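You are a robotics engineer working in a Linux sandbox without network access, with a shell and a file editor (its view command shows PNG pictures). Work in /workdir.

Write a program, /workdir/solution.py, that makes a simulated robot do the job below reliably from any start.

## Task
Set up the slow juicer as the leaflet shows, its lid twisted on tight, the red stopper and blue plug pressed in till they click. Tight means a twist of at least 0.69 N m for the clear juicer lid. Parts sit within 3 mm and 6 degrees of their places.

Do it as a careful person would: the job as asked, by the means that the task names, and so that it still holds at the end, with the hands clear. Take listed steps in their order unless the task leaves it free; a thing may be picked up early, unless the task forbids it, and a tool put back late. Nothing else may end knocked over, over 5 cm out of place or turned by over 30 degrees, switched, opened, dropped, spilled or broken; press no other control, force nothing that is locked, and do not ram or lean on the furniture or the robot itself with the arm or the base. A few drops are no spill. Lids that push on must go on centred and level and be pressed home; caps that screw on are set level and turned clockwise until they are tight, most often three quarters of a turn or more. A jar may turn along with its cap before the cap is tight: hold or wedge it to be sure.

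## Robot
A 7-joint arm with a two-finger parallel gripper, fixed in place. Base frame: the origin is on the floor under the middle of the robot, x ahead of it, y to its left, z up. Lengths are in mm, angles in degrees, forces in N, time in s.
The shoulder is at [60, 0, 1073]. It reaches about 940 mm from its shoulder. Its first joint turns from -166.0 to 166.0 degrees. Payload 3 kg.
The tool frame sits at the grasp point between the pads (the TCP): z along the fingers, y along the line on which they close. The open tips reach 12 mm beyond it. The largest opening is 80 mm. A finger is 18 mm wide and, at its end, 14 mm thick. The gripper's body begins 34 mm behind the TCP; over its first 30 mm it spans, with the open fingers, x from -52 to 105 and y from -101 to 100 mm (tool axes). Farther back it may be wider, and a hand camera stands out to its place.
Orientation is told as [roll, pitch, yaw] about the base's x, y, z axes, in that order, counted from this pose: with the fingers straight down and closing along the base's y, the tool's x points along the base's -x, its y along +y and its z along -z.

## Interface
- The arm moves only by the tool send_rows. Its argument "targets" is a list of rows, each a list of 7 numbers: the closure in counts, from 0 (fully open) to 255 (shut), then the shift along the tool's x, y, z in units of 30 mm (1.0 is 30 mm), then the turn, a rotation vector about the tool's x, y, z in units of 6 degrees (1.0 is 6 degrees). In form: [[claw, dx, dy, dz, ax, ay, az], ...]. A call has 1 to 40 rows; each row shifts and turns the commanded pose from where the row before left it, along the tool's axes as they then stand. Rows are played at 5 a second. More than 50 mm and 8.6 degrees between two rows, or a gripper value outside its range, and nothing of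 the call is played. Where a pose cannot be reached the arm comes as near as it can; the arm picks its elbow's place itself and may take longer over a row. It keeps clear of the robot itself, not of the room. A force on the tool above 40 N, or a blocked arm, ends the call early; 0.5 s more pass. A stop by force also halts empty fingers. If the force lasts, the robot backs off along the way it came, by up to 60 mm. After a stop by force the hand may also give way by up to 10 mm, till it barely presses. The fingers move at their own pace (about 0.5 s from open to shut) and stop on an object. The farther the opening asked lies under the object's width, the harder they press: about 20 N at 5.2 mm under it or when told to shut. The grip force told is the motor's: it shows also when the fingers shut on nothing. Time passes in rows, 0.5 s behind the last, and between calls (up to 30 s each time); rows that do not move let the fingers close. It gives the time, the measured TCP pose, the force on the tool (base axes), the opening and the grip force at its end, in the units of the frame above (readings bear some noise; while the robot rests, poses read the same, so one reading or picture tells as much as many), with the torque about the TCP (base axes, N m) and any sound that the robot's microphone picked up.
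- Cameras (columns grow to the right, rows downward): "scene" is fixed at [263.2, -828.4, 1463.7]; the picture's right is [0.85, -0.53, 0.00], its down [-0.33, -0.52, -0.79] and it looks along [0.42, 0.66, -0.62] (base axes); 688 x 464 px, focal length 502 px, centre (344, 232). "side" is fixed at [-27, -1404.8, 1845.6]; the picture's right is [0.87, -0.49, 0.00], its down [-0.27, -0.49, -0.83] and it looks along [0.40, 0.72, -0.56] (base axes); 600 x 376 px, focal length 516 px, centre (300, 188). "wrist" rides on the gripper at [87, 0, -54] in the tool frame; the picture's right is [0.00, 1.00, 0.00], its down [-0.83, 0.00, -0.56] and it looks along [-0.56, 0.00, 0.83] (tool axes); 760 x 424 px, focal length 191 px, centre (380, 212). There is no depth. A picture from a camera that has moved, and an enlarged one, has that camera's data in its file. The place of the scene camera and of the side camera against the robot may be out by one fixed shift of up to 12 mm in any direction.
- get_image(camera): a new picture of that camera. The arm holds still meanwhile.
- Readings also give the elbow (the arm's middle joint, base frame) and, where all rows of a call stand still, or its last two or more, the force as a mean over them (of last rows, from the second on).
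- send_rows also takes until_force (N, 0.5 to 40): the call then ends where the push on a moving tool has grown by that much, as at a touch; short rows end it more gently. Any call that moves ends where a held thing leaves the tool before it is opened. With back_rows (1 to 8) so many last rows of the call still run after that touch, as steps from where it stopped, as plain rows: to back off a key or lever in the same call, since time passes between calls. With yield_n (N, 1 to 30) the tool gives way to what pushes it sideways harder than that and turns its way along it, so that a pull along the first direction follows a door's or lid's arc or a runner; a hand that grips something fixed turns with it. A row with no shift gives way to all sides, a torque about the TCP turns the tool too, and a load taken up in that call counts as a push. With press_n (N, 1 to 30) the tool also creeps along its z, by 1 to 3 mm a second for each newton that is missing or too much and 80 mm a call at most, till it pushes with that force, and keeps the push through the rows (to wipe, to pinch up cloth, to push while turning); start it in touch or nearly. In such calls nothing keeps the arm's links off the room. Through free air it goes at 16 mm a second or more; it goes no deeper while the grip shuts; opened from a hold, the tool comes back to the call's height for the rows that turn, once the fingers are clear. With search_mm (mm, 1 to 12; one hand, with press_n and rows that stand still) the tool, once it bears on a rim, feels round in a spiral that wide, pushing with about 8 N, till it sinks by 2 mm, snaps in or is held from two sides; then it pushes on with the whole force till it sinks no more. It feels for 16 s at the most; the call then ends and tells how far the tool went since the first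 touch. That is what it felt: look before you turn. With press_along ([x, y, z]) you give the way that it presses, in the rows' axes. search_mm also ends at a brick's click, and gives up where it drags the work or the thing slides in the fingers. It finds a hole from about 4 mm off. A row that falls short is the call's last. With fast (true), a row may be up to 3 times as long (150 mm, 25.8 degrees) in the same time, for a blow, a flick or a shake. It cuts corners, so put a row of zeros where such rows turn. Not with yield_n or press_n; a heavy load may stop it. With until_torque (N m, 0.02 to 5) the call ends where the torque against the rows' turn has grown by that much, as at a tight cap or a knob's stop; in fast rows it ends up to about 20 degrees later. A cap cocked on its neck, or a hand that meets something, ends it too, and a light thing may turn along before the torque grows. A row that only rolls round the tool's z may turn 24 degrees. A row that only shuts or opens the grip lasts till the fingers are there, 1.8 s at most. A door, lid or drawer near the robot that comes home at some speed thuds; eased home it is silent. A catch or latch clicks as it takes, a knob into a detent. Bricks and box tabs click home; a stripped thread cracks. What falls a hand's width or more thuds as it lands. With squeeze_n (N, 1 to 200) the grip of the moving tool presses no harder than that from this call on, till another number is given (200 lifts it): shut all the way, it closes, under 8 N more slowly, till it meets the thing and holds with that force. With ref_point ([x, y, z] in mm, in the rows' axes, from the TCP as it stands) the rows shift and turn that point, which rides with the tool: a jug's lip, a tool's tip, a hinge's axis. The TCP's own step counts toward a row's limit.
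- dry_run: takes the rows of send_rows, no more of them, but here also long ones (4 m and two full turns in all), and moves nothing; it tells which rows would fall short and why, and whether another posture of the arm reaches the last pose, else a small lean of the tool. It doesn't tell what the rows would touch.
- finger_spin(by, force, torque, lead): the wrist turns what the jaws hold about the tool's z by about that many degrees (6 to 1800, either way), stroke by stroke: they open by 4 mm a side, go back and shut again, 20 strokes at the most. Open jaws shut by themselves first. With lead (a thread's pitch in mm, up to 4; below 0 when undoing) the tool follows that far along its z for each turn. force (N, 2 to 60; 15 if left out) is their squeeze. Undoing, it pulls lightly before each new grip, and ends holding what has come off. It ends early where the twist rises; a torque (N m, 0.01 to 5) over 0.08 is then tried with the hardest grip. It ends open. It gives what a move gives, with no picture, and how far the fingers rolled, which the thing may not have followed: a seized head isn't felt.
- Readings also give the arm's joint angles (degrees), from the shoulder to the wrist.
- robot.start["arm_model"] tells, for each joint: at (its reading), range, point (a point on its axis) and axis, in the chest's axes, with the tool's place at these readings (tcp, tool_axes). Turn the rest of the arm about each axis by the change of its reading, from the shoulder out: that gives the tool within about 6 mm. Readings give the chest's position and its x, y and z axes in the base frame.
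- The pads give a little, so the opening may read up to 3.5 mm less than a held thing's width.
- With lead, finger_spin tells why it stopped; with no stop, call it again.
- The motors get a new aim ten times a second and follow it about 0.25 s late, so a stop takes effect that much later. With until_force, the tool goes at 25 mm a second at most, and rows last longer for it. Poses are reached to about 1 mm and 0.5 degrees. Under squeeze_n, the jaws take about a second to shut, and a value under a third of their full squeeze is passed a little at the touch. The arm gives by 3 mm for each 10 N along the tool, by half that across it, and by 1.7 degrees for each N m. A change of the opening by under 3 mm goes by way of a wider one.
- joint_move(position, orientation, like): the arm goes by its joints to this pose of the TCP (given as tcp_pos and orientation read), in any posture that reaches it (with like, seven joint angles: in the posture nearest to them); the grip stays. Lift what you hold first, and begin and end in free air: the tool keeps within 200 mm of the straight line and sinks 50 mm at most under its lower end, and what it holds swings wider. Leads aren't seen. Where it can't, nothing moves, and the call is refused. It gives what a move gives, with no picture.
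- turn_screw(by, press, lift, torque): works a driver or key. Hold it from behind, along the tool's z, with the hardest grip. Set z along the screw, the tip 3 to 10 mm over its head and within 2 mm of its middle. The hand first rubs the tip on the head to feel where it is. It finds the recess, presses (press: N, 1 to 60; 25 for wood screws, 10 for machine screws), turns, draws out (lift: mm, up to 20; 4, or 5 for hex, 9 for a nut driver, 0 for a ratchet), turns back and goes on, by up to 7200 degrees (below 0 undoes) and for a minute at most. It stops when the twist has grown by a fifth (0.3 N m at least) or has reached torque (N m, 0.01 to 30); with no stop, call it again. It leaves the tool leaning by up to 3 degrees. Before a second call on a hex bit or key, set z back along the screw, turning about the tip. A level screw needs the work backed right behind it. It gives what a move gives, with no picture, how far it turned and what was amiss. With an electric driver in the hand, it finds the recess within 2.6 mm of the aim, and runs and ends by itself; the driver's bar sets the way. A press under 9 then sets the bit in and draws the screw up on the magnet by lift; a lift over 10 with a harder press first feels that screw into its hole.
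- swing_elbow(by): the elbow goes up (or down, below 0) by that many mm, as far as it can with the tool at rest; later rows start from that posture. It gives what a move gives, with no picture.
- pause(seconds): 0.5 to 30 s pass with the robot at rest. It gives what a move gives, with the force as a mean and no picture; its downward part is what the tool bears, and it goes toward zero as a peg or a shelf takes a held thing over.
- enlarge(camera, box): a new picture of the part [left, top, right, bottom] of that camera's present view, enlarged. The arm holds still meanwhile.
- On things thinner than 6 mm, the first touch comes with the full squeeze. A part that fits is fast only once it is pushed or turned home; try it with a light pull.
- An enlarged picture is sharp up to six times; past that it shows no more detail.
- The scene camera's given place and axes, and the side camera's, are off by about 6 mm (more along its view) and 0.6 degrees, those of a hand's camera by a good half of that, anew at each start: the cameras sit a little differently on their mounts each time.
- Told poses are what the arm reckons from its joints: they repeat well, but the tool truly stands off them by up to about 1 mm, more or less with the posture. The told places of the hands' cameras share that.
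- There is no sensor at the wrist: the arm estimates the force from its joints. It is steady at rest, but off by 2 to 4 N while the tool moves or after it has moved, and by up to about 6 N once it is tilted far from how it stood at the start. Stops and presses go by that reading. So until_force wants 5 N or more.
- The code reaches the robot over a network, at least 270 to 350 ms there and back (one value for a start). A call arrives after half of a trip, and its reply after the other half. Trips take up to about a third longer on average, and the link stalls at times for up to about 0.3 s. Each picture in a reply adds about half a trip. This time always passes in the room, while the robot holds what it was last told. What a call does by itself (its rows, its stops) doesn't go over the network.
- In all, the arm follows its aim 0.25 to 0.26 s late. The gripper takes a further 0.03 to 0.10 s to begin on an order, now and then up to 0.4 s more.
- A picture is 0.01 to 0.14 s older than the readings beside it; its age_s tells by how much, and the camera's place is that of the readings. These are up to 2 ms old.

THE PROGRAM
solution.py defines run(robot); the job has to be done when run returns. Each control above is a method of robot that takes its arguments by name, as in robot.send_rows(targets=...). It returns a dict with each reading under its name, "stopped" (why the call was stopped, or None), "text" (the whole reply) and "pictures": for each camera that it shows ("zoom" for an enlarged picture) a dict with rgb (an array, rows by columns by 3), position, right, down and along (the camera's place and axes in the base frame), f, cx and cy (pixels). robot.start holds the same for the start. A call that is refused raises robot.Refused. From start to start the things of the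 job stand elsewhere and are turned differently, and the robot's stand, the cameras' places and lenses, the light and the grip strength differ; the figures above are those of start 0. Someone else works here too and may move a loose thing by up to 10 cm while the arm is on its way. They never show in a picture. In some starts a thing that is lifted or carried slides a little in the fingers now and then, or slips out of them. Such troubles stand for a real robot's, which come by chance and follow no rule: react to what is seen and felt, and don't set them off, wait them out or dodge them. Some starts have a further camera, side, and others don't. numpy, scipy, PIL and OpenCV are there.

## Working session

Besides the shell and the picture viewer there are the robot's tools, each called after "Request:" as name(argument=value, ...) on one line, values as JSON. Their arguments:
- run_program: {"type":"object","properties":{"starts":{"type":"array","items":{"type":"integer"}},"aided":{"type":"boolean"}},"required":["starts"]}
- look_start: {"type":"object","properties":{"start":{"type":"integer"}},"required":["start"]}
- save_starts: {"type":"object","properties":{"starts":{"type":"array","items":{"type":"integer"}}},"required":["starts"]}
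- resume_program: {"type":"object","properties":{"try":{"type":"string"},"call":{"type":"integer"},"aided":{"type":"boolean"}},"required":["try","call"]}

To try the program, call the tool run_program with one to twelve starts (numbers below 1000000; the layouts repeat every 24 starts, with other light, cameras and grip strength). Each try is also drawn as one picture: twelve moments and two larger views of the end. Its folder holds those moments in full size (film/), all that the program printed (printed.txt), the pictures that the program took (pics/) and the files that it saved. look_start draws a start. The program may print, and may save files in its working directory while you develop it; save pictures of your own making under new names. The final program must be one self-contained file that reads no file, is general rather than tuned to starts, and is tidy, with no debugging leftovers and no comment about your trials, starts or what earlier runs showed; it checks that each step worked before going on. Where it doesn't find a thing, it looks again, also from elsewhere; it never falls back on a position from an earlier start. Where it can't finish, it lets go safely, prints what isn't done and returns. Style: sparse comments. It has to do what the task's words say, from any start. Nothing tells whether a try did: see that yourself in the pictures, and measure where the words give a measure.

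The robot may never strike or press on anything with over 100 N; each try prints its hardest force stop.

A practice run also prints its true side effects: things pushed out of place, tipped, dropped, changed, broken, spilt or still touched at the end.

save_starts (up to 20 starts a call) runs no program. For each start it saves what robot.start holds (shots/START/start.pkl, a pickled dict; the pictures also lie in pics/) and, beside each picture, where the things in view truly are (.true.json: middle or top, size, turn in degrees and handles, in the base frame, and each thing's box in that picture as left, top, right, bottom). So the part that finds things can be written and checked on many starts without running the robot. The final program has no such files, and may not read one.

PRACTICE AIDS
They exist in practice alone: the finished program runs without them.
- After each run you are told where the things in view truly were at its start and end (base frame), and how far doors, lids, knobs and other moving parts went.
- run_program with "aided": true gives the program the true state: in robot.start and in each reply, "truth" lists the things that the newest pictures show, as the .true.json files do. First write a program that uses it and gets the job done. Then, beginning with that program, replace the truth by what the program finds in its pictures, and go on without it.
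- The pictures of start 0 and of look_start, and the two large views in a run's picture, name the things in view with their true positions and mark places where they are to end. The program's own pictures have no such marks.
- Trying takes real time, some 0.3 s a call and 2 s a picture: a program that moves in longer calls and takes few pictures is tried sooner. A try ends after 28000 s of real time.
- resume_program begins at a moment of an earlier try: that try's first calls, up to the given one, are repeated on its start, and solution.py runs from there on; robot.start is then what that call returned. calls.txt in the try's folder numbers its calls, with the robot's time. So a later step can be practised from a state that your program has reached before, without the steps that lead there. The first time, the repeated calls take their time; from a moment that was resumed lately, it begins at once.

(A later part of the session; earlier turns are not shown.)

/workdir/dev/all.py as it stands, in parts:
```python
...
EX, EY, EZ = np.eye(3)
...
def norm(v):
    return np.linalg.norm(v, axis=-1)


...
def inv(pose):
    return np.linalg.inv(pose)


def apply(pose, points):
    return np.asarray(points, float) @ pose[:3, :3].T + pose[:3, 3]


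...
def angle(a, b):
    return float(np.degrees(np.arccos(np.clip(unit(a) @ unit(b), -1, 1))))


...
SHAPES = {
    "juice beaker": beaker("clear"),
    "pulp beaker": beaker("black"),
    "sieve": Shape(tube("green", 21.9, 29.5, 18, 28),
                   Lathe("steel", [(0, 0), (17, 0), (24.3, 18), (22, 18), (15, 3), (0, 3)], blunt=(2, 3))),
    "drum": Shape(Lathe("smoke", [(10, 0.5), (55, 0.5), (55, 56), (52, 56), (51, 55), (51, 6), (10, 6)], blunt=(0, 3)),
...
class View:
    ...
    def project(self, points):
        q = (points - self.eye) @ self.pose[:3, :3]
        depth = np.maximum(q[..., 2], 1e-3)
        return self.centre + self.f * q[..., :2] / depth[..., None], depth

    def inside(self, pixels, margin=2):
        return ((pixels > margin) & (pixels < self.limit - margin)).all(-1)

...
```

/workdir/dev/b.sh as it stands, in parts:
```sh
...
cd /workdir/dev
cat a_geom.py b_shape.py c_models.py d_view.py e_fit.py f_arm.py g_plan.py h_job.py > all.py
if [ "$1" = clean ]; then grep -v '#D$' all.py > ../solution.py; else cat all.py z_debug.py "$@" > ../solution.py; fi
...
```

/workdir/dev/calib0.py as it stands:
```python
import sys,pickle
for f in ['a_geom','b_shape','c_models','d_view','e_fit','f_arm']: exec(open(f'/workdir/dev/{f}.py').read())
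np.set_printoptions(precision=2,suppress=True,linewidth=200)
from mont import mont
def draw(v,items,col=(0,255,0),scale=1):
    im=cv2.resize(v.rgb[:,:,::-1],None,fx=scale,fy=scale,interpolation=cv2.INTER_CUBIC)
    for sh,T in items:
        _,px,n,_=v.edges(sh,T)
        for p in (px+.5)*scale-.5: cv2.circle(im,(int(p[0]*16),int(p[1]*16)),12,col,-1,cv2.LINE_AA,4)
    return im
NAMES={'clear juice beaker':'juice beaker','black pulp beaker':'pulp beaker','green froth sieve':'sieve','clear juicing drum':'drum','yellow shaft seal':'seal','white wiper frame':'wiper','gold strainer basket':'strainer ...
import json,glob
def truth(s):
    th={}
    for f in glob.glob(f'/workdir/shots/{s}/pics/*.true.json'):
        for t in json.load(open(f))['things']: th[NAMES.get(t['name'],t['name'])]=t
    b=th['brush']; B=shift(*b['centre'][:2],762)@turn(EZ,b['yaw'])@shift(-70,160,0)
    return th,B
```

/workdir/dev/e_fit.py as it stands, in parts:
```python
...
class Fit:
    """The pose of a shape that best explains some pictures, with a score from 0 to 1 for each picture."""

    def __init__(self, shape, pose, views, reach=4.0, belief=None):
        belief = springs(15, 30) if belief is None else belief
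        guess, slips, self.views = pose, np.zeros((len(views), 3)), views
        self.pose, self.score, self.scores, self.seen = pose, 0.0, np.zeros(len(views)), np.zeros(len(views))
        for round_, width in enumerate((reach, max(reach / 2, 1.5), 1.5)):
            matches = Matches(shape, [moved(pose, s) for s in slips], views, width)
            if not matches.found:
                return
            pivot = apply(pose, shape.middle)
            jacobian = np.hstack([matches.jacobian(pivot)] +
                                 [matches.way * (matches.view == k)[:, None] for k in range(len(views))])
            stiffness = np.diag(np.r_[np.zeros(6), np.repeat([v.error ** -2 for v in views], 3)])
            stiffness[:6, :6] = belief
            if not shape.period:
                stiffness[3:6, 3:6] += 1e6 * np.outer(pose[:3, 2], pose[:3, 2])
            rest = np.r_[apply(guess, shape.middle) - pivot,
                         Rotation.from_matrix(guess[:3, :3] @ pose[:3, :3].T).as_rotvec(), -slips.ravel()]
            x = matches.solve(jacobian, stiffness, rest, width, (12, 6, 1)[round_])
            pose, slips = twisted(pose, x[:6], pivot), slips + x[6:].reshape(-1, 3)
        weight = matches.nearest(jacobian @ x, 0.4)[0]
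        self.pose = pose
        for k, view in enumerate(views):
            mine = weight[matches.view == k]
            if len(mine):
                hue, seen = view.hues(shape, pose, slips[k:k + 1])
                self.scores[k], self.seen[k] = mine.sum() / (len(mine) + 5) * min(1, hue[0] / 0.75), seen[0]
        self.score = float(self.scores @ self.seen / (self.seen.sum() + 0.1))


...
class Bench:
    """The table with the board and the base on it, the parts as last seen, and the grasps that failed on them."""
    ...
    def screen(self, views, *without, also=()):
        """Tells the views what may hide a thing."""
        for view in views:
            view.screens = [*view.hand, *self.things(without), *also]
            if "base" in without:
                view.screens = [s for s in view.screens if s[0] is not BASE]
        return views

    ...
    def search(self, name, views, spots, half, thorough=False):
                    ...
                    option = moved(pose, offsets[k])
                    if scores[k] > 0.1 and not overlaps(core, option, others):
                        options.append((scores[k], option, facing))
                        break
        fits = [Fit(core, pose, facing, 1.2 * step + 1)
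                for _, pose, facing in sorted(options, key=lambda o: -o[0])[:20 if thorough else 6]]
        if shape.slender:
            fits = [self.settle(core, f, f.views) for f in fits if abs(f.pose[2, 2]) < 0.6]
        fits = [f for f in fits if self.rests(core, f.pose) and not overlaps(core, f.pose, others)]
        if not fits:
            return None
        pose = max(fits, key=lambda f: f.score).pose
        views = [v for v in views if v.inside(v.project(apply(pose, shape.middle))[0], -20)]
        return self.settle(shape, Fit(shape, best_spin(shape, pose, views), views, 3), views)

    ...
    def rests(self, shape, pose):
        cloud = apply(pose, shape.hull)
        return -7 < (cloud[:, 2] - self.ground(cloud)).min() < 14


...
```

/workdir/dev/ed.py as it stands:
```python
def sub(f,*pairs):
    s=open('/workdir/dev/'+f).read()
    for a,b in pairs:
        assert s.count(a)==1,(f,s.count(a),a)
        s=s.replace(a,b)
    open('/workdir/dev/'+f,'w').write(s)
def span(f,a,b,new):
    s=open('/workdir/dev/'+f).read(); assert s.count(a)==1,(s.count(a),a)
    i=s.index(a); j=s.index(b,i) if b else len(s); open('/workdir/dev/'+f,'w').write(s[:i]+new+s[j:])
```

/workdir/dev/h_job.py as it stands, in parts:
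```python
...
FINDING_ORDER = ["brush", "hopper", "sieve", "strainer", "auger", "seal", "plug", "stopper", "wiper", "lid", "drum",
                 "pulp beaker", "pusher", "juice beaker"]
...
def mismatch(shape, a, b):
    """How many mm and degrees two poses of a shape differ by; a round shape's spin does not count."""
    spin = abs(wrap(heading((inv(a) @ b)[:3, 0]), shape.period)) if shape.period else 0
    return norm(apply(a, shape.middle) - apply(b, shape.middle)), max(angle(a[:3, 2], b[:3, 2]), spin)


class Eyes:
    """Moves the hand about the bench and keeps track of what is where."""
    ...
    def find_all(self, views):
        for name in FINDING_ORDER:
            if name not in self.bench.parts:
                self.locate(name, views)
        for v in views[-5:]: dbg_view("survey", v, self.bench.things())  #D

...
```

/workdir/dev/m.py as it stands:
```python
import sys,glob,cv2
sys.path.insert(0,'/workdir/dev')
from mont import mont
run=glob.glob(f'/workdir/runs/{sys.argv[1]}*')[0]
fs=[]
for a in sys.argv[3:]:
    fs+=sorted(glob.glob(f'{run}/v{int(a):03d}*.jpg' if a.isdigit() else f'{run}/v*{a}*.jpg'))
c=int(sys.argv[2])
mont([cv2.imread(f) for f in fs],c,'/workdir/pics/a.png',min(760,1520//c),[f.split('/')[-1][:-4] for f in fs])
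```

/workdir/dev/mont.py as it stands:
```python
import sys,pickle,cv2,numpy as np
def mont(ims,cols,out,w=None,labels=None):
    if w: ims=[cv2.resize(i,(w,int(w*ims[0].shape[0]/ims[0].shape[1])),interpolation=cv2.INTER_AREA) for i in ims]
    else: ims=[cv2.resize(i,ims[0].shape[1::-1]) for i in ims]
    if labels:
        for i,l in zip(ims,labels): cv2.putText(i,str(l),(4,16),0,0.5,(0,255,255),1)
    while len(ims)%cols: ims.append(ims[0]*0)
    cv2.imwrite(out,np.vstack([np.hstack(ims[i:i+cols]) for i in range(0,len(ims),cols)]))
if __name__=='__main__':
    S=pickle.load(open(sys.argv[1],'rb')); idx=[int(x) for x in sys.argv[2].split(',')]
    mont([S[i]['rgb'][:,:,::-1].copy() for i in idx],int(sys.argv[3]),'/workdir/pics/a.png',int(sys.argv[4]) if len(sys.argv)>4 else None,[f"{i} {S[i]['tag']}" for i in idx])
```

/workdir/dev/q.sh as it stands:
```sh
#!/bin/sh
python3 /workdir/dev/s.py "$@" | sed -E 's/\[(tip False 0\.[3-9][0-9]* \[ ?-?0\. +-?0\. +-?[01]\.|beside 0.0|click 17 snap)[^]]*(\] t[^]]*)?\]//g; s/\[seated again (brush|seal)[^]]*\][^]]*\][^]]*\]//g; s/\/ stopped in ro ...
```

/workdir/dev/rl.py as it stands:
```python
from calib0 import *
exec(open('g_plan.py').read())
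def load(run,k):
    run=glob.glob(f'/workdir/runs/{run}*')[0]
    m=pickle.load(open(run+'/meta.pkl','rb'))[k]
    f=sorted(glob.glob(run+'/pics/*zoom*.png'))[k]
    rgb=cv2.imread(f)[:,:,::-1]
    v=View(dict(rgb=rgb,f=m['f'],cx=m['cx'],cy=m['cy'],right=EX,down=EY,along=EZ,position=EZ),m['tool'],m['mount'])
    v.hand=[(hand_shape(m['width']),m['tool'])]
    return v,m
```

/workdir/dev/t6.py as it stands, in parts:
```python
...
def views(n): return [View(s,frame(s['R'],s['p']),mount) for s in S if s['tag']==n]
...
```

Request:
run_program(starts=[59,60,61,62,63,64,65,66,67,83])

```text
start 59: the program ran to its end; ended at 504 s after 133 calls; force stops 0; side effects: none; picture: runs/040_start59/film.png
truly, at the start (base frame, mm): clear juice beaker middle [495.0, 41.0, 791.0], turned 142.0 degrees; black pulp beaker middle [557.0, -530.0, 779.0], turned -93.0 degrees; green froth sieve middle [500.0, -292.0, 776.0], turned -74.0 degrees; clear juicing drum middle [816.0, 254.0, 789.0], turned 42.0 degrees; yellow shaft seal middle [461.0, -63.0, 764.0], turned -102.0 degrees; white wiper frame middle [597.0, 318.0, 794.0], turned 32.0 degrees; gold strainer basket middle [604.0, 168.0, 800.0], turned -81.0 degrees; brown auger middle [595.0, -342.0, 805.0], turned 124.0 degrees; red hopper middle [675.0, -483.0, 783.0], turned 85.0 degrees; black pusher middle [771.0, -487.0, 801.0], turned -167.0 degrees; orange cleaning brush middle [538.0, -140.0, 818.0], turned -90.0 degrees; clear juicer lid middle [728.0, -298.0, 810.0], turned -90.0 degrees; red spout stopper middle [606.0, -94.0, 774.0], turned 173.0 degrees; blue pulp plug middle [478.0, -223.0, 774.0], turned -71.0 degrees
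truly, at the end (base frame, mm): clear juice beaker middle [489.0, 43.0, 791.0], turned 142.0 degrees; black pulp beaker middle [557.0, -530.0, 779.0], turned -93.0 degrees; green froth sieve middle [500.0, -292.0, 776.0], turned -74.0 degrees; clear juicing drum middle [816.0, 254.0, 789.0], turned 42.0 degrees; yellow shaft seal middle [461.0, -63.0, 764.0], turned -102.0 degrees; white wiper frame middle [597.0, 318.0, 794.0], turned 32.0 degrees; gold strainer basket middle [604.0, 168.0, 800.0], turned -81.0 degrees; brown auger middle [595.0, -342.0, 805.0], turned 124.0 degrees; red hopper middle [675.0, -483.0, 783.0], turned 85.0 degrees; black pusher middle [771.0, -487.0, 801.0], turned -167.0 degrees; orange cleaning brush middle [542.0, 29.0, 768.0], turned -3.0 degrees; clear juicer lid middle [728.0, -298.0, 810.0], turned -90.0 degrees; red spout stopper middle [606.0, -94.0, 774.0], turned 173.0 degrees; blue pulp plug middle [478.0, -223.0, 774.0], turned -71.0 degrees; beige prep board middle [638.0, -70.0, 767.0], turned -90.0 degrees; juicer motor base middle [698.0, -70.0, 820.0], turned -90.0 degrees
Stopped, as the juice beaker is not where it was. Not done: juice beaker, pulp beaker, sieve, drum, stopper, plug, seal, wiper, strainer, auger, lid, hopper, pusher, brush.

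start 60: the program ran to its end; ended at 789 s after 339 calls; force stops 0; side effects: none; picture: runs/040_start60/film.png
truly, at the start (base frame, mm): clear juice beaker middle [337.0, 460.0, 791.0], turned -32.0 degrees; black pulp beaker middle [648.0, 213.0, 791.0], turned -33.0 degrees; green froth sieve middle [582.0, 159.0, 776.0], turned 58.0 degrees; clear juicing drum middle [438.0, 792.0, 788.0], turned 174.0 degrees; yellow shaft seal middle [366.0, 356.0, 764.0], turned -174.0 degrees; white wiper frame middle [222.0, 703.0, 794.0], turned -60.0 degrees; gold strainer basket middle [305.0, 572.0, 800.0], turned -128.0 degrees; brown auger middle [496.0, 260.0, 805.0], turned -152.0 degrees; red hopper middle [911.0, 161.0, 771.0], turned -168.0 degrees; black pusher middle [758.0, -13.0, 789.0], turned -65.0 degrees; orange cleaning brush middle [515.0, 317.0, 818.0], turned -45.0 degrees; clear juicer lid middle [761.0, 339.0, 810.0], turned -45.0 degrees; red spout stopper middle [754.0, 222.0, 774.0], turned -25.0 degrees; blue pulp plug middle [486.0, 416.0, 774.0], turned 112.0 degrees
truly, at the end (base frame, mm): clear juice beaker middle [507.0, 552.0, 799.0], turned 60.0 degrees; black pulp beaker middle [651.0, 408.0, 799.0], turned -93.0 degrees; green froth sieve middle [508.0, 552.0, 824.0], turned 148.0 degrees; clear juicing drum middle [578.0, 479.0, 870.0], turned -43.0 degrees; yellow shaft seal middle [578.0, 479.0, 854.0], turned -163.0 degrees; white wiper frame middle [578.0, 479.0, 880.0], turned -41.0 degrees; gold strainer basket middle [578.0, 479.0, 886.0], turned -35.0 degrees; brown auger middle [578.0, 479.0, 903.0], turned -36.0 degrees; red hopper middle [579.0, 478.0, 991.0], turned -154.0 degrees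; black pusher middle [578.0, 478.0, 989.0], turned -84.0 degrees; orange cleaning brush middle [588.0, 393.0, 826.0], turned -65.0 degrees; clear juicer lid middle [578.0, 479.0, 936.0], turned -113.0 degrees; red spout stopper middle [514.0, 539.0, 888.0], turned 37.0 degrees; blue pulp plug middle [641.0, 420.0, 889.0], turned -116.0 degrees; juicer motor base middle [578.0, 479.0, 820.0], turned -45.0 degrees; beige prep board middle [536.0, 437.0, 767.0], turned -45.0 degrees
The juicer is set up.

start 61: the program ran to its end; ended at 699 s after 309 calls; force stops 0; side effects: none; picture: runs/040_start61/film.png
truly, at the start (base frame, mm): clear juice beaker middle [456.0, 303.0, 791.0], turned -104.0 degrees; black pulp beaker middle [537.0, 200.0, 791.0], turned 125.0 degrees; green froth sieve middle [720.0, 93.0, 776.0], turned -97.0 degrees; clear juicing drum middle [530.0, 704.0, 788.0], turned 98.0 degrees; yellow shaft seal middle [376.0, 363.0, 768.0], turned -136.0 degrees; white wiper frame middle [263.0, 615.0, 794.0], turned 51.0 degrees; gold strainer basket middle [410.0, 453.0, 800.0], turned -144.0 degrees; brown auger middle [639.0, 207.0, 805.0], turned -45.0 degrees; red hopper middle [937.0, 37.0, 771.0], turned 20.0 degrees; black pusher middle [803.0, -25.0, 801.0], turned -162.0 degrees; orange cleaning brush middle [585.0, 246.0, 818.0], turned -45.0 degrees; clear juicer lid middle [863.0, 195.0, 810.0], turned -70.0 degrees; red spout stopper middle [522.0, 348.0, 774.0], turned -132.0 degrees; blue pulp plug middle [311.0, 465.0, 774.0], turned -150.0 degrees
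truly, at the end (base frame, mm): clear juice beaker middle [578.0, 480.0, 799.0], turned 55.0 degrees; black pulp beaker middle [721.0, 337.0, 799.0], turned -105.0 degrees; green froth sieve middle [578.0, 481.0, 824.0], turned 163.0 degrees; clear juicing drum middle [648.0, 409.0, 870.0], turned -45.0 degrees; yellow shaft seal middle [649.0, 409.0, 854.0], turned 124.0 degrees; white wiper frame middle [648.0, 408.0, 880.0], turned -43.0 degrees; gold strainer basket middle [649.0, 409.0, 886.0], turned 46.0 degrees; brown auger middle [649.0, 409.0, 903.0], turned 15.0 degrees; red hopper middle [648.0, 408.0, 991.0], turned 12.0 degrees; black pusher middle [649.0, 408.0, 989.0], turned -111.0 degrees; orange cleaning brush middle [659.0, 323.0, 826.0], turned -55.0 degrees; clear juicer lid middle [649.0, 409.0, 936.0], turned -90.0 degrees; red spout stopper middle [586.0, 471.0, 888.0], turned -11.0 degrees; blue pulp plug middle [710.0, 348.0, 888.0], turned -142.0 degrees; juicer motor base middle [649.0, 409.0, 820.0], turned -45.0 degrees; beige prep board middle [607.0, 366.0, 767.0], turned -45.0 degrees
The juicer is set up.

start 62: the program ran to its end; ended at 734 s after 342 calls; force stops 0; side effects: none; picture: runs/040_start62/film.png
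truly, at the start (base frame, mm): clear juice beaker middle [366.0, 506.0, 791.0], turned 4.0 degrees; black pulp beaker middle [669.0, 91.0, 791.0], turned -88.0 degrees; green froth sieve middle [593.0, 2.0, 776.0], turned 138.0 degrees; clear juicing drum middle [517.0, 597.0, 786.0], turned -139.0 degrees; yellow shaft seal middle [487.0, 107.0, 768.0], turned -43.0 degrees; white wiper frame middle [210.0, 544.0, 794.0], turned 82.0 degrees; gold strainer basket middle [315.0, 397.0, 800.0], turned -45.0 degrees; brown auger middle [704.0, -69.0, 805.0], turned 38.0 degrees; red hopper middle [859.0, 0.0, 778.0], turned 121.0 degrees; black pusher middle [759.0, -151.0, 789.0], turned 67.0 degrees; orange cleaning brush middle [515.0, 175.0, 818.0], turned -45.0 degrees; clear juicer lid middle [761.0, 198.0, 810.0], turned -45.0 degrees; red spout stopper middle [453.0, 139.0, 774.0], turned 68.0 degrees; blue pulp plug middle [401.0, 322.0, 774.0], turned -103.0 degrees
truly, at the end (base frame, mm): clear juice beaker middle [507.0, 410.0, 799.0], turned 84.0 degrees; black pulp beaker middle [650.0, 267.0, 799.0], turned -88.0 degrees; green froth sieve middle [507.0, 410.0, 824.0], turned -122.0 degrees; clear juicing drum middle [578.0, 339.0, 870.0], turned -47.0 degrees; yellow shaft seal middle [579.0, 338.0, 854.0], turned -86.0 degrees; white wiper frame middle [578.0, 337.0, 880.0], turned -46.0 degrees; gold strainer basket middle [578.0, 338.0, 886.0], turned 144.0 degrees; brown auger middle [579.0, 338.0, 903.0], turned 20.0 degrees; red hopper middle [579.0, 338.0, 991.0], turned -107.0 degrees; black pusher middle [579.0, 338.0, 989.0], turned -13.0 degrees; orange cleaning brush middle [589.0, 251.0, 826.0], turned -95.0 degrees; clear juicer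 lid middle [578.0, 338.0, 936.0], turned 103.0 degrees; red spout stopper middle [518.0, 402.0, 888.0], turned -154.0 degrees; blue pulp plug middle [637.0, 276.0, 888.0], turned -156.0 degrees; juicer motor base middle [578.0, 338.0, 820.0], turned -45.0 degrees; beige prep board middle [536.0, 296.0, 767.0], turned -45.0 degrees
The juicer is set up.

start 63: the program ran to its end; ended at 777 s after 334 calls; force stops 0; side effects: none; picture: runs/040_start63/film.png
truly, at the start (base frame, mm): clear juice beaker middle [378.0, 362.0, 791.0], turned -16.0 degrees; black pulp beaker middle [534.0, 103.0, 786.0], turned -47.0 degrees; green froth sieve middle [409.0, 264.0, 776.0], turned -61.0 degrees; clear juicing drum middle [420.0, 668.0, 790.0], turned 166.0 degrees; yellow shaft seal middle [472.0, 342.0, 768.0], turned 177.0 degrees; white wiper frame middle [179.0, 620.0, 792.0], turned 37.0 degrees; gold strainer basket middle [315.0, 467.0, 800.0], turned -45.0 degrees; brown auger middle [494.0, 184.0, 805.0], turned 116.0 degrees; red hopper middle [851.0, 56.0, 778.0], turned 125.0 degrees; black pusher middle [820.0, -38.0, 775.0], turned -131.0 degrees; orange cleaning brush middle [515.0, 246.0, 818.0], turned -45.0 degrees; clear juicer lid middle [761.0, 269.0, 810.0], turned -45.0 degrees; red spout stopper middle [725.0, 182.0, 774.0], turned 135.0 degrees; blue pulp plug middle [577.0, 559.0, 774.0], turned -78.0 degrees
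truly, at the end (base frame, mm): clear juice beaker middle [507.0, 481.0, 799.0], turned 4.0 degrees; black pulp beaker middle [651.0, 337.0, 799.0], turned -47.0 degrees; green froth sieve middle [507.0, 481.0, 824.0], turned 39.0 degrees; clear juicing drum middle [577.0, 410.0, 870.0], turned -47.0 degrees; yellow shaft seal middle [578.0, 409.0, 854.0], turned 16.0 degrees; white wiper frame middle [577.0, 409.0, 880.0], turned 134.0 degrees; gold strainer basket middle [577.0, 409.0, 886.0], turned 135.0 degrees; brown auger middle [578.0, 409.0, 903.0], turned -158.0 degrees; red hopper middle [578.0, 408.0, 991.0], turned 115.0 degrees; black pusher middle [577.0, 408.0, 989.0], turned -155.0 degrees; orange cleaning brush middle [588.0, 323.0, 826.0], turned -95.0 degrees; clear juicer lid middle [578.0, 409.0, 936.0], turned 73.0 degrees; red spout stopper middle [518.0, 473.0, 888.0], turned -157.0 degrees; blue pulp plug middle [637.0, 346.0, 888.0], turned -171.0 degrees; juicer motor base middle [578.0, 409.0, 820.0], turned -45.0 degrees; beige prep board middle [536.0, 366.0, 767.0], turned -45.0 degrees
The juicer is set up.

start 64: the program ran to its end; ended at 727 s after 328 calls; force stops 0; side effects: none; picture: runs/040_start64/film.png
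truly, at the start (base frame, mm): clear juice beaker middle [471.0, 625.0, 786.0], turned -150.0 degrees; black pulp beaker middle [532.0, 200.0, 791.0], turned -45.0 degrees; green froth sieve middle [441.0, 250.0, 776.0], turned 120.0 degrees; clear juicing drum middle [287.0, 818.0, 787.0], turned 138.0 degrees; yellow shaft seal middle [71.0, 543.0, 768.0], turned 95.0 degrees; white wiper frame middle [141.0, 738.0, 794.0], turned -123.0 degrees; gold strainer basket middle [171.0, 499.0, 800.0], turned -132.0 degrees; brown auger middle [286.0, 435.0, 805.0], turned -81.0 degrees; red hopper middle [645.0, 238.0, 783.0], turned -33.0 degrees; black pusher middle [593.0, 114.0, 801.0], turned 6.0 degrees; orange cleaning brush middle [338.0, 352.0, 818.0], turned -45.0 degrees; clear juicer lid middle [584.0, 375.0, 810.0], turned -45.0 degrees; red spout stopper middle [256.0, 321.0, 762.0], turned -162.0 degrees; blue pulp plug middle [304.0, 660.0, 774.0], turned -81.0 degrees; juicer motor base middle [402.0, 515.0, 820.0], turned -45.0 degrees; beige prep board middle [359.0, 472.0, 767.0], turned -45.0 degrees
truly, at the end (base frame, mm): clear juice beaker middle [330.0, 587.0, 799.0], turned 91.0 degrees; black pulp beaker middle [474.0, 444.0, 799.0], turned -56.0 degrees; green froth sieve middle [329.0, 587.0, 824.0], turned -110.0 degrees; clear juicing drum middle [400.0, 516.0, 870.0], turned -45.0 degrees; yellow shaft seal middle [401.0, 515.0, 854.0], turned 78.0 degrees; white wiper frame middle [401.0, 516.0, 880.0], turned 134.0 degrees; gold strainer basket middle [402.0, 515.0, 886.0], turned -67.0 degrees; brown auger middle [402.0, 515.0, 903.0], turned -170.0 degrees; red hopper middle [401.0, 515.0, 991.0], turned 68.0 degrees; black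 pusher middle [402.0, 515.0, 989.0], turned 35.0 degrees; orange cleaning brush middle [412.0, 428.0, 826.0], turned -85.0 degrees; clear juicer lid middle [401.0, 515.0, 936.0], turned -135.0 degrees; red spout stopper middle [339.0, 577.0, 888.0], turned -52.0 degrees; blue pulp plug middle [462.0, 455.0, 889.0], turned -92.0 degrees; juicer motor base middle [402.0, 515.0, 820.0], turned -45.0 degrees; beige prep board middle [359.0, 472.0, 767.0], turned -45.0 degrees
The juicer is set up.

start 65: the program ran to its end; ended at 817 s after 366 calls; force stops 0; side effects: none; picture: runs/040_start65/film.png
truly, at the start (base frame, mm): clear juice beaker middle [370.0, 371.0, 791.0], turned 172.0 degrees; black pulp beaker middle [709.0, 94.0, 791.0], turned -45.0 degrees; green froth sieve middle [606.0, 117.0, 776.0], turned -119.0 degrees; clear juicing drum middle [373.0, 707.0, 790.0], turned 145.0 degrees; yellow shaft seal middle [528.0, 630.0, 763.0], turned 12.0 degrees; white wiper frame middle [207.0, 582.0, 794.0], turned -159.0 degrees; gold strainer basket middle [271.0, 442.0, 800.0], turned 30.0 degrees; brown auger middle [568.0, 207.0, 805.0], turned -45.0 degrees; red hopper middle [914.0, 122.0, 778.0], turned 76.0 degrees; black pusher middle [759.0, -39.0, 789.0], turned -45.0 degrees; orange cleaning brush middle [515.0, 246.0, 818.0], turned -45.0 degrees; clear juicer lid middle [761.0, 269.0, 810.0], turned -45.0 degrees; red spout stopper middle [548.0, 284.0, 774.0], turned -127.0 degrees; blue pulp plug middle [366.0, 552.0, 774.0], turned -29.0 degrees
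truly, at the end (base frame, mm): clear juice beaker middle [507.0, 480.0, 799.0], turned -74.0 degrees; black pulp beaker middle [651.0, 337.0, 799.0], turned -65.0 degrees; green froth sieve middle [507.0, 481.0, 824.0], turned -28.0 degrees; clear juicing drum middle [578.0, 410.0, 870.0], turned -46.0 degrees; yellow shaft seal middle [579.0, 409.0, 854.0], turned 91.0 degrees; white wiper frame middle [579.0, 408.0, 880.0], turned 136.0 degrees; gold strainer basket middle [579.0, 408.0, 886.0], turned -148.0 degrees; brown auger middle [579.0, 409.0, 903.0], turned 75.0 degrees; red hopper middle [579.0, 409.0, 991.0], turned 64.0 degrees; black pusher middle [579.0, 409.0, 989.0], turned -94.0 degrees; orange cleaning brush middle [589.0, 322.0, 826.0], turned -95.0 degrees; clear juicer lid middle [578.0, 409.0, 936.0], turned -135.0 degrees; red spout stopper middle [518.0, 473.0, 888.0], turned -79.0 degrees; blue pulp plug middle [638.0, 347.0, 889.0], turned -112.0 degrees; juicer motor base middle [579.0, 409.0, 820.0], turned -45.0 degrees; beige prep board middle [536.0, 366.0, 767.0], turned -45.0 degrees
The juicer is set up.

start 66: the program ran to its end; ended at 780 s after 319 calls; force stops 0; side effects: none; picture: runs/040_start66/film.png
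truly, at the start (base frame, mm): clear juice beaker middle [361.0, 374.0, 791.0], turned 12.0 degrees; black pulp beaker middle [752.0, 194.0, 791.0], turned -46.0 degrees; green froth sieve middle [661.0, 83.0, 776.0], turned 5.0 degrees; clear juicing drum middle [440.0, 708.0, 790.0], turned -23.0 degrees; yellow shaft seal middle [481.0, 257.0, 768.0], turned -110.0 degrees; white wiper frame middle [219.0, 542.0, 794.0], turned 53.0 degrees; gold strainer basket middle [395.0, 525.0, 800.0], turned -116.0 degrees; brown auger middle [590.0, 165.0, 805.0], turned 88.0 degrees; red hopper middle [913.0, 136.0, 781.0], turned -97.0 degrees; black pusher middle [796.0, -47.0, 774.0], turned 41.0 degrees; orange cleaning brush middle [550.0, 281.0, 818.0], turned -45.0 degrees; clear juicer lid middle [796.0, 304.0, 810.0], turned -45.0 degrees; red spout stopper middle [434.0, 317.0, 774.0], turned -19.0 degrees; blue pulp plug middle [643.0, 606.0, 762.0], turned -52.0 degrees
truly, at the end (base frame, mm): clear juice beaker middle [542.0, 516.0, 799.0], turned 121.0 degrees; black pulp beaker middle [686.0, 372.0, 799.0], turned -36.0 degrees; green froth sieve middle [543.0, 516.0, 824.0], turned 115.0 degrees; clear juicing drum middle [613.0, 445.0, 870.0], turned -47.0 degrees; yellow shaft seal middle [614.0, 444.0, 854.0], turned 68.0 degrees; white wiper frame middle [614.0, 445.0, 880.0], turned -47.0 degrees; gold strainer basket middle [615.0, 444.0, 886.0], turned 100.0 degrees; brown auger middle [614.0, 444.0, 903.0], turned 7.0 degrees; red hopper middle [614.0, 444.0, 991.0], turned -108.0 degrees; black pusher middle [614.0, 445.0, 989.0], turned 175.0 degrees; orange cleaning brush middle [624.0, 358.0, 826.0], turned -95.0 degrees; clear juicer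 lid middle [614.0, 445.0, 936.0], turned -127.0 degrees; red spout stopper middle [554.0, 509.0, 888.0], turned -92.0 degrees; blue pulp plug middle [672.0, 381.0, 888.0], turned -63.0 degrees; juicer motor base middle [614.0, 444.0, 820.0], turned -45.0 degrees; beige prep board middle [571.0, 402.0, 767.0], turned -45.0 degrees
The juicer is set up.

start 67: the program ran to its end; ended at 738 s after 333 calls; force stops 0; side effects: none; picture: runs/040_start67/film.png
truly, at the start (base frame, mm): clear juice beaker middle [75.0, 478.0, 791.0], turned -22.0 degrees; black pulp beaker middle [602.0, 110.0, 779.0], turned -161.0 degrees; green froth sieve middle [402.0, 286.0, 776.0], turned -30.0 degrees; clear juicing drum middle [12.0, 795.0, 790.0], turned -32.0 degrees; yellow shaft seal middle [208.0, 300.0, 763.0], turned -62.0 degrees; white wiper frame middle [-116.0, 677.0, 790.0], turned 38.0 degrees; gold strainer basket middle [110.0, 622.0, 800.0], turned -133.0 degrees; brown auger middle [382.0, 148.0, 805.0], turned -117.0 degrees; red hopper middle [658.0, 255.0, 783.0], turned -98.0 degrees; black pusher middle [483.0, 213.0, 801.0], turned -1.0 degrees; orange cleaning brush middle [267.0, 352.0, 818.0], turned -45.0 degrees; clear juicer lid middle [513.0, 375.0, 810.0], turned -45.0 degrees; red spout stopper middle [383.0, 617.0, 774.0], turned 135.0 degrees; blue pulp plug middle [267.0, 286.0, 774.0], turned -99.0 degrees; juicer motor base middle [331.0, 515.0, 820.0], turned -45.0 degrees; beige prep board middle [289.0, 472.0, 767.0], turned -45.0 degrees
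truly, at the end (base frame, mm): clear juice beaker middle [260.0, 587.0, 799.0], turned -1.0 degrees; black pulp beaker middle [403.0, 443.0, 799.0], turned -152.0 degrees; green froth sieve middle [260.0, 588.0, 824.0], turned 0.0 degrees; clear juicing drum middle [330.0, 516.0, 870.0], turned -48.0 degrees; yellow shaft seal middle [331.0, 515.0, 854.0], turned 63.0 degrees; white wiper frame middle [330.0, 516.0, 880.0], turned 134.0 degrees; gold strainer basket middle [331.0, 515.0, 886.0], turned -133.0 degrees; brown auger middle [331.0, 515.0, 903.0], turned -43.0 degrees; red hopper middle [331.0, 515.0, 991.0], turned -128.0 degrees; black pusher middle [331.0, 515.0, 989.0], turned 140.0 degrees; orange cleaning brush middle [341.0, 428.0, 826.0], turned -75.0 degrees; clear juicer lid middle [330.0, 515.0, 936.0], turned -66.0 degrees; red spout stopper middle [271.0, 580.0, 888.0], turned 32.0 degrees; blue pulp plug middle [388.0, 452.0, 888.0], turned -72.0 degrees; juicer motor base middle [331.0, 515.0, 820.0], turned -45.0 degrees; beige prep board middle [289.0, 472.0, 767.0], turned -45.0 degrees
The juicer is set up.

start 83: the program ran to its end; ended at 898 s after 368 calls; force stops 0; side effects: none; picture: runs/040_start83/film.png
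truly, at the start (base frame, mm): clear juice beaker middle [495.0, 41.0, 791.0], turned 142.0 degrees; black pulp beaker middle [557.0, -530.0, 779.0], turned -93.0 degrees; green froth sieve middle [500.0, -292.0, 776.0], turned -74.0 degrees; clear juicing drum middle [816.0, 255.0, 789.0], turned 42.0 degrees; yellow shaft seal middle [461.0, -63.0, 764.0], turned -102.0 degrees; white wiper frame middle [597.0, 318.0, 794.0], turned 32.0 degrees; gold strainer basket middle [604.0, 168.0, 800.0], turned -81.0 degrees; brown auger middle [595.0, -342.0, 805.0], turned 124.0 degrees; red hopper middle [675.0, -483.0, 783.0], turned 85.0 degrees; black pusher middle [771.0, -487.0, 801.0], turned -167.0 degrees; orange cleaning brush middle [538.0, -140.0, 818.0], turned -90.0 degrees; clear juicer lid middle [728.0, -298.0, 810.0], turned -90.0 degrees; red spout stopper middle [606.0, -94.0, 774.0], turned 173.0 degrees; blue pulp plug middle [478.0, -223.0, 774.0], turned -71.0 degrees; beige prep board middle [638.0, -70.0, 767.0], turned -90.0 degrees; juicer motor base middle [698.0, -70.0, 820.0], turned -90.0 degrees
truly, at the end (base frame, mm): clear juice beaker middle [698.0, 31.0, 799.0], turned 171.0 degrees; black pulp beaker middle [699.0, -171.0, 799.0], turned -83.0 degrees; green froth sieve middle [699.0, 32.0, 824.0], turned 6.0 degrees; clear juicing drum middle [698.0, -68.0, 870.0], turned -92.0 degrees; yellow shaft seal middle [698.0, -70.0, 854.0], turned 126.0 degrees; white wiper frame middle [697.0, -69.0, 880.0], turned -89.0 degrees; gold strainer basket middle [697.0, -69.0, 886.0], turned -63.0 degrees; brown auger middle [698.0, -70.0, 903.0], turned 145.0 degrees; red hopper middle [699.0, -69.0, 991.0], turned 145.0 degrees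; black pusher middle [698.0, -70.0, 989.0], turned -88.0 degrees; orange cleaning brush middle [644.0, -138.0, 826.0], turned -108.0 degrees; clear juicer lid middle [698.0, -69.0, 936.0], turned 78.0 degrees; red spout stopper middle [701.0, 19.0, 888.0], turned -26.0 degrees; blue pulp plug middle [695.0, -155.0, 889.0], turned 46.0 degrees; juicer motor base middle [698.0, -70.0, 820.0], turned -90.0 degrees; beige prep board middle [638.0, -70.0, 767.0], turned -90.0 degrees
The juicer is set up.
```

```bash
cd /workdir/dev; ./q.sh 040 | cut -c1-1300; python3 s.py 040_start59 -v 115 240 | grep -v travel | cut -c1-170
```

```text
040_start59 grip 36.2 *brush *juice [TROUBLE the juice beaker is not where it was t 154.9] [locate juice beaker [None, 0.22, 0.38] [-298. -285.8 25.9] t96.5 y-95.3] *juice [TROUBLE the juice beaker is not where it was t 192.6] [locate juice beaker [None, 0.29, 0.38] [-300.1 -285.1 27.7] t96.4 y-85.1] *juice [TROUBLE the juice beaker is not where it was t 230.0] [locate juice beaker [None, 0.3, 0.39] [-304.3 -284.6 29.3] t96.4 y-95.3] *juice [TROUBLE the juice beaker is not where it was t 266.9] [locate juice beaker [None, 0.14, 0.38] [-360.7 -284.6 25.5] t96.2 y-85.0] *juice [TROUBLE the juice beaker is not where it was t 308.4] [locate juice beaker [None, 0.13, 0.36] [-430.8 -304.9 31.7] t93.2 y-180.0] juice [TROUBLE the juice beaker is not where it was t 337.3] [locate juice beaker [None, 0.29, 0.28] [-448.8 -353.5 1.9] t23.6 y180.0] [locate juice beaker [None, None, 0.36] [-509.9 -279.9 7.3] t77.4 y-84.4] *juice [TROUBLE the juice beaker is not where it was t 377.9] [locate juice beaker [None, 0.12, 0.46] [-355.6 -285.2 26.3] t96.2 y-85.1] *juice [TROUBLE the juice beaker is not where it was t 411.3] [locate juice beaker [None, 0.12, 0.34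] [-428.6 -303.8 15.1] t93.6 y180.0] *juice [TROUBLE the juice beaker is not where it was t 438.1] [locate juice beaker [None, 0.1, 0.35] [-3
040_start60 grip 30.6 juice pulp sieve *drum drum stopp plug *seal seal [TROUBLE the seal is not where it was t 436.6] [locate seal [None, 0.66] [ 276.8 -149.7 0.1] t0.1 y0.0] seal wiper strai auger [down (0, 0) [ 0.4 -0.6 15.5] t0.1 y0.2] [wiggle 36 0.56] lid [twist 0 True 104.4] hoppe pushe brush | The juicer is set up.
040_start61 grip 39.9 juice pulp sieve drum stopp plug [click 17 1.18] [click 24 snap -1.02] seal wiper strai auger lid [twist 0 True 98.9] hoppe pushe brush [tip False 0.48 [ 0. -0. -3.] t0.0 y0.0] [down (0, 0) [ 0.1 -0.4 22.7] t0.1 y-0.2] [tip True 0.48 [ 6.3 -3.6 -0.3] t5.7 y0.1] [tip True 0.47 [-1.4 0.8 0.2] t1.2 y0.0] | The juicer is set up.
040_start62 grip 23.9 juice pulp sieve drum stopp plug [click 17 2.3] [click 24 snap -0.2] [locate auger [0.24, 0.52] [ 376.4 -202.1 0. ] t0.2 y-0.0] seal seal wiper strai auger [down (0, 0) [ 0.3 0.8 15.5] t0.6 y-0.0] [wiggle 36 0.33] lid [twist 0 False 113.5] [twist 1 True 13.8] hoppe pushe brush | The juicer is set up.
040_start63 grip 34.1 juice pulp sieve drum [TROUBLE the drum is not where it was t 196.5] [locate drum [None, 0.55] [-269.9 7.5 -0.4] t0.1 y-153.0] drum stopp plug seal wiper strai auger [down (0, 0) [-0.2 -0.1 14.3] t0.1 y-0.3] [wiggle 36 -0.28] [seated again auger [1.4 1.4] [-2. -0.3 1.3] t0.3 y0.0] lid [twist 0 True 95.3] hoppe *pushe pushe brush | The juicer is set up.
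040_start64 grip 22.8 juice pulp [down (0, 0) [-0. 0.3 3.1] t0.2 y-0.1] sieve drum stopp plug seal [TROUBLE the hand met something on its way t 343.2] seal wiper [seated again wiper [1.1 1.2] [-1.8 -0.8 -0.3] t0.0 y-1.2] [locate strainer [None, 0.7] [-137.5 -162.7 0.3] t0.0 y-0.0] strai auger [down (0, 0) [-0.4 1. 15.5] t0.3 y-0.1] [wiggle 36 15.4] [wiggle -72 7.9] lid [twist 0 False 114.3] [twist 1 True 6.6] hoppe pushe brush [tip False 0.49 [ 0. 0. -2.8] t0.0 y-0.0] | The juicer is set up.
040_start65 grip 27.8 juice [TROUBLE the juice beaker is not where it was t 86.4] [locate juice beaker [None, 0.57] [ -26.3 -162.7 0. ] t0.2 y-0.0] juice pulp sieve [TROUBLE the hand met something on its way t 187.7] sieve drum stopp plug *seal seal wiper strai [locate auger [None, 0.43] [ 134.2 -151.3 0.1] t0.2 y-0.0] auger [TROUBLE the auger is not in the fingers t 580.0] !581.0 stopped in row 1: the held thing left the tool; the commanded pose is now the measured one [locate auger [None, 0.42, 0.0] [ 134.9 -150. 0. ] t0.2 y0.0] auger [down (0, 0) [ 0.3 -0.1 15. ] t0.2 y0.2] [wiggle 36 0.75] lid [twist 0 False 113.6] [twist 1 True 17.6] hoppe [in hand 0.17 0.64 [0.8] tool [-3.8 -1.6 -4.6] [-6.1 0.5 0.5] t3.6 y0.1 SLID] pushe brush | The juicer is set up.
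040_start66 grip 38.7 *plug juice pulp sieve drum stopp plug seal wiper strai auger lid [twist 0 True 107.7] hoppe pushe [seated again pusher [0.7 1.1] [ 0.2 -0.3 -0.6] t0.3 y0.0] brush [tip False 0.49 [-0. -0. -2.2] t0.0 y-0.0] | The juicer is set up.
040_start67 grip 43.7 juice pulp [TROUBLE the pulp beaker is not where it was t 122.2] [locate pulp beaker [None, 0.74] [ 513.4 -175.5 -12.1] t0.2 y-90.0] pulp sieve drum stopp plug [click 17 2.19] [click 24 snap -0.01] *seal seal wiper strai auger [down (0, 0) [ 0.8 -0.2 15.1] t0.3 y0.1] [wiggle 36 1.46] [seated again auger [1.3 1.5] [ 1.2 -0.1 0.6] t0.2 y-0.0] lid [twist 0 True 98.7] hoppe pushe brush | The juicer is set up.
040_start83 grip 34.8 *brush [tip False 0.28 [ 0. -0. 0.8] t0.0 y0.0] juice pulp sieve *stopp drum stopp plug *seal seal wiper strai auger lid [down (0, 0) [-1.8 -0.9 9. ] t0.6 y0.3] [down (0, 0) [-1.1 -0.8 9.2] t0.6 y0.2] [down (2.5, 0) [-3.4 -1.9 9.2] t0.1 y0.1] [down (-2.5, 0) [ 1.4 1. 12.8] t0.3 y-0.1] [twist 0 True 97.9] hoppe pushe [seated again pusher [0.8 0.9] [ 0.1 -1. 0.7] t0.2 y0.0] brush [tip False 0.03 [ 0. -0. 24.8] t0.0 y0.0] [down (0, 0) [ 0.4 -0.6 3.2] t0.1 y-0.2] [beside 0.28] | The juicer is set up.
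grasp err d=[-0.3 0.1 0.6] tilt=0.3 yaw=-0.2
tip False 0.5 d=[ 0. 0. -1.3] tilt=0.0 yaw=0.0
MOVE juice beaker False 18.67 80.0 75 t 137.6
confirm juice beaker [0.2] [1.] d=[ 9.6 1.6 -3.9] tilt=2.3 yaw=0.0
view v007_juice_beaker # 14
TROUBLE the juice beaker is not where it was t 154.9
locate juice beaker [None, 0.22, 0.38] d=[-298. -285.8 25.9] tilt=96.5 yaw=-95.3
MOVE juice beaker False 19.1 80.0 75 t 175.7
confirm juice beaker [0.3] [1.] d=[-7.6 1.7 2.5] tilt=5.5 yaw=0.0
view v008_juice_beaker # 18
TROUBLE the juice beaker is not where it was t 192.6
locate juice beaker [None, 0.29, 0.38] d=[-300.1 -285.1 27.7] tilt=96.4 yaw=-85.1
MOVE juice beaker False 18.87 80.0 75 t 213.0
confirm juice beaker [0.2] [1.] d=[-6.4 4.5 2.9] tilt=5.0 yaw=-0.0
view v009_juice_beaker # 22
TROUBLE the juice beaker is not where it was t 230.0
```

```bash
cd /workdir/dev; python3 s.py 040_start59 -v 0 80 | grep -v travel | cut -c1-170;  python3 s.py 039_start49 -v 0 80 | grep juice; python3 m.py 040_start59 2 1 2 7 8
```

```text
base guess 0.36
base [698.4 -70.3 762. ] -90.12 mount [ 86.8 0.5 -55.6] [0.5 0.6 0.5 0.6]
leaflet 0.4 d=[184.4 382.9 -12. ] tilt=0.0 yaw=-9.7
locate brush [0.38] d=[ 70. -160.8 0. ] tilt=0.1 yaw=0.0
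locate hopper [None, 0.41, 0.26] d=[411.9 -23.5 -0.1] tilt=0.1 yaw=-0.0
locate sieve [None, 0.66] d=[ 221. -198.3 -0.2] tilt=0.1 yaw=-0.0
locate strainer [None, 0.47] d=[-239.3 -94.6 0. ] tilt=0.1 yaw=0.0
locate auger [None, 0.35, 0.28] d=[ 272.3 -103.7 -0. ] tilt=0.1 yaw=-0.0
locate seal [None, 0.48] d=[ -8.1 -234.2 -3.9] tilt=39.2 yaw=-90.0
locate plug [None, 0.46, 0.46] d=[ 151.8 -220.6 -0.2] tilt=0.1 yaw=-0.0
locate stopper [None, 0.52] d=[ 23.6 -92.3 -0.1] tilt=0.1 yaw=-0.0
locate wiper [None, 0.51] d=[-387.1 -103.1 3.6] tilt=0.1 yaw=123.1
locate lid [None, 0.32] d=[227.3 29.2 -0.1] tilt=0.2 yaw=90.0
locate drum [None, 0.28, 0.28] d=[-325.3 111.1 0.3] tilt=11.8 yaw=131.9
locate pulp beaker [None, 0.48, 0.49] d=[ 460. -141.1 -12. ] tilt=0.1 yaw=0.0
locate pusher [None, 0.5] d=[418.7 74.7 -2.2] tilt=2.0 yaw=-0.0
locate juice beaker [None, 0.35, 0.53] d=[-306.5 -285.5 27.8] tilt=96.5 yaw=-85.1
view v000_survey # 4
view v001_survey # 5
view v002_survey # 6
view v003_survey # 7
view v004_survey # 8
MOVE brush False 32.57 45.0 30 t 73.1
locate juice beaker [None, 0.33, 0.66] d=[ 312.9 -282.7 35.1] tilt=96.0 yaw=-95.1
```

View /workdir/pics/a.png

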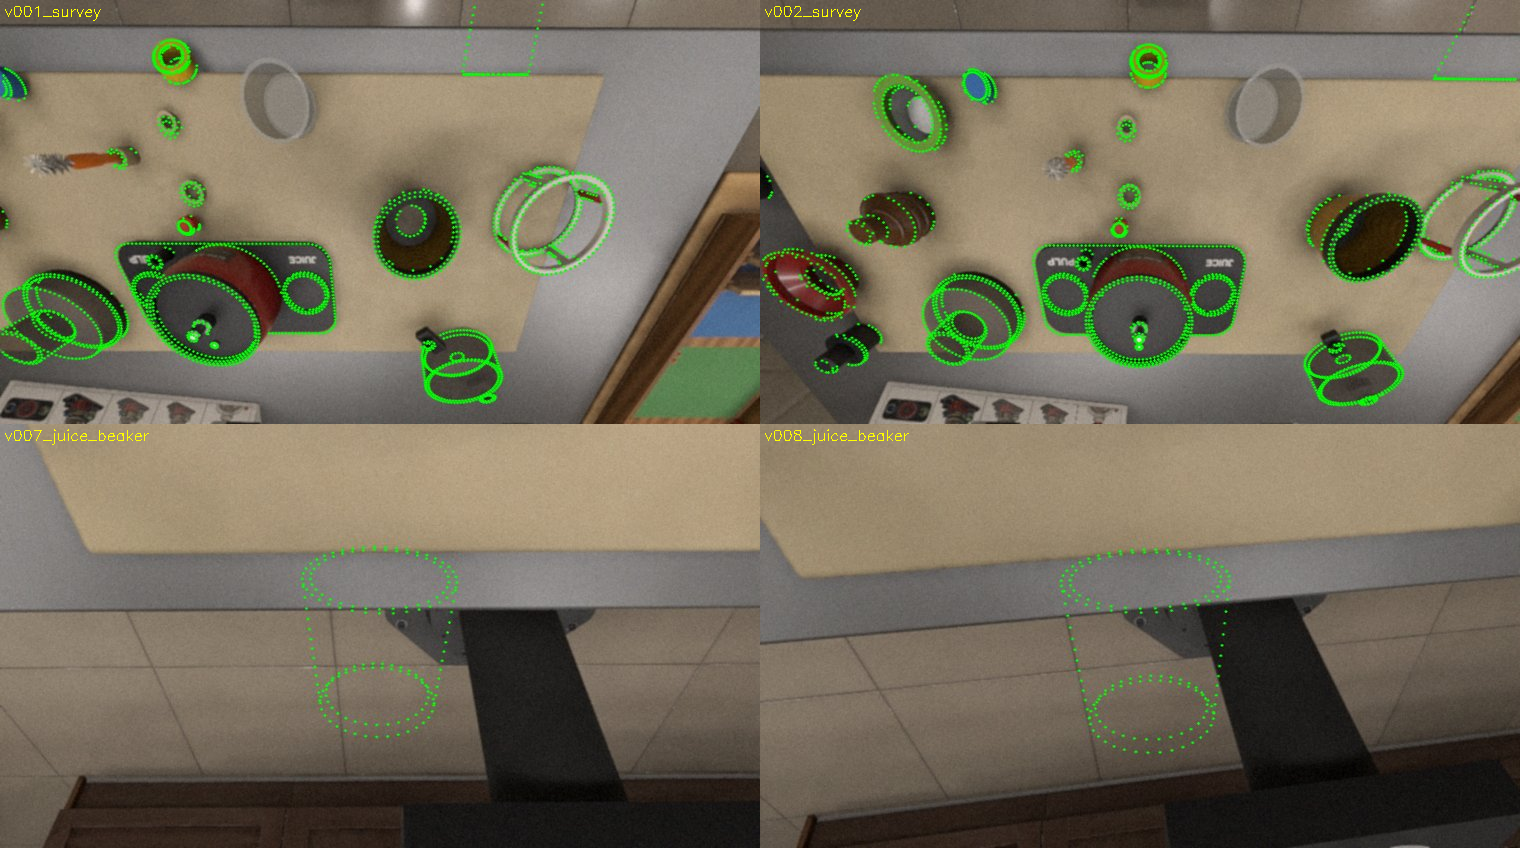

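```bash
cd /workdir/dev; nproc; cat > /tmp/e.py <<'E'
from ed import *
sub('e_fit.py',
('''    """The pose of a shape that best explains some pictures, with a score from 0 to 1 for each picture."""
''','''    """The pose of a shape that best explains some pictures, with a score from 0 to 1 for each picture.

    Its spread is near 0 if the matched edges all run one way, as along the board's rim, and 0.5 for a circle.
    """
    spread = 0.0
'''),
('''        self.pose = pose
        for k, view''','''        self.pose, across = pose, matches.way[:, :2]
        self.spread = np.linalg.eigvalsh(across.T * weight @ across)[0] / (weight.sum() + 1)
        for k, view'''),
('''        fits = [f for f in fits if self.rests(core, f.pose)''','''        else:
            fits = [f for f in fits if f.spread > 0.08]
        fits = [f for f in fits if self.rests(core, f.pose)'''),
)
E
PYTHONPATH=. python3 /tmp/e.py
cat > t43.py <<'E'
from rl import *
import time,multiprocessing as mp
def dbg(*a): pass
dbg_view=dbg_pose=dbg_meta=dbg
exec(open('h_job.py').read())
def one(run):
    run=run.split('/')[-1]
    M=pickle.load(open(f'/workdir/runs/{run}/meta.pkl','rb'))
    k=next(i for i,m in enumerate(M) if m['parts'])
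    ref=M[k]; views=[]
    for i in range(k-9,k):
        v,m=load(run,i); v.pose=v.tool@ref['mount']; views.append(v)
    e=Eyes.__new__(Eyes); e.bench=Bench(ref['base'],ref['leaflet']); e.handled=None
    t=time.time(); e.find_all(views); out=[]; sp={}
    for n in FINDING_ORDER:
        a,b=ref['parts'].get(n),e.bench.parts.get(n)
        f=lambda p: None if p is None else ((inv(ref['base'])@p)[:3,3].round().tolist(),round(angle(p[:3,2],EZ)))
        if (a is None)!=(b is None) or a is not None and (mismatch(SHAPES[n],a,b)[0]>4 or mismatch(SHAPES[n],a,b)[1]>8): out.append((n,f(a),f(b)))
        elif a is None: out.append((n,'missing'))
        if b is not None and n!='brush':
            vs=[v for v in views if v.inside(v.project(apply(b,SHAPES[n].middle))[0],-20)]
            sp[n]=Fit(SHAPES[n].core,b,e.bench.screen(sorted(vs,key=lambda v: norm(v.eye-b[:3,3])/v.f)[:3],n),3).spread
    low=sorted(sp.items(),key=lambda kv:kv[1])[:2]
    return f'{run} {time.time()-t:.0f}s {[(n,round(s,2)) for n,s in low]} {out}'
if __name__=='__main__':
    runs=[r for a in sys.argv[1:] for r in sorted(glob.glob(f'/workdir/runs/{a}*'))]
    cv2.setNumThreads(1)
    with mp.Pool(4) as p:
        for s in p.imap(one,runs): print(s,flush=True)
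E
OMP_NUM_THREADS=1 OPENBLAS_NUM_THREADS=1 python3 t43.py 039 040 2>&1 | sed 's/np.float64//g' | cut -c1-400
```

```text
2
Still running in the background as job /tmp/bash_jobs.1000/b5d70cbcd1c8 (pid 9794).
```

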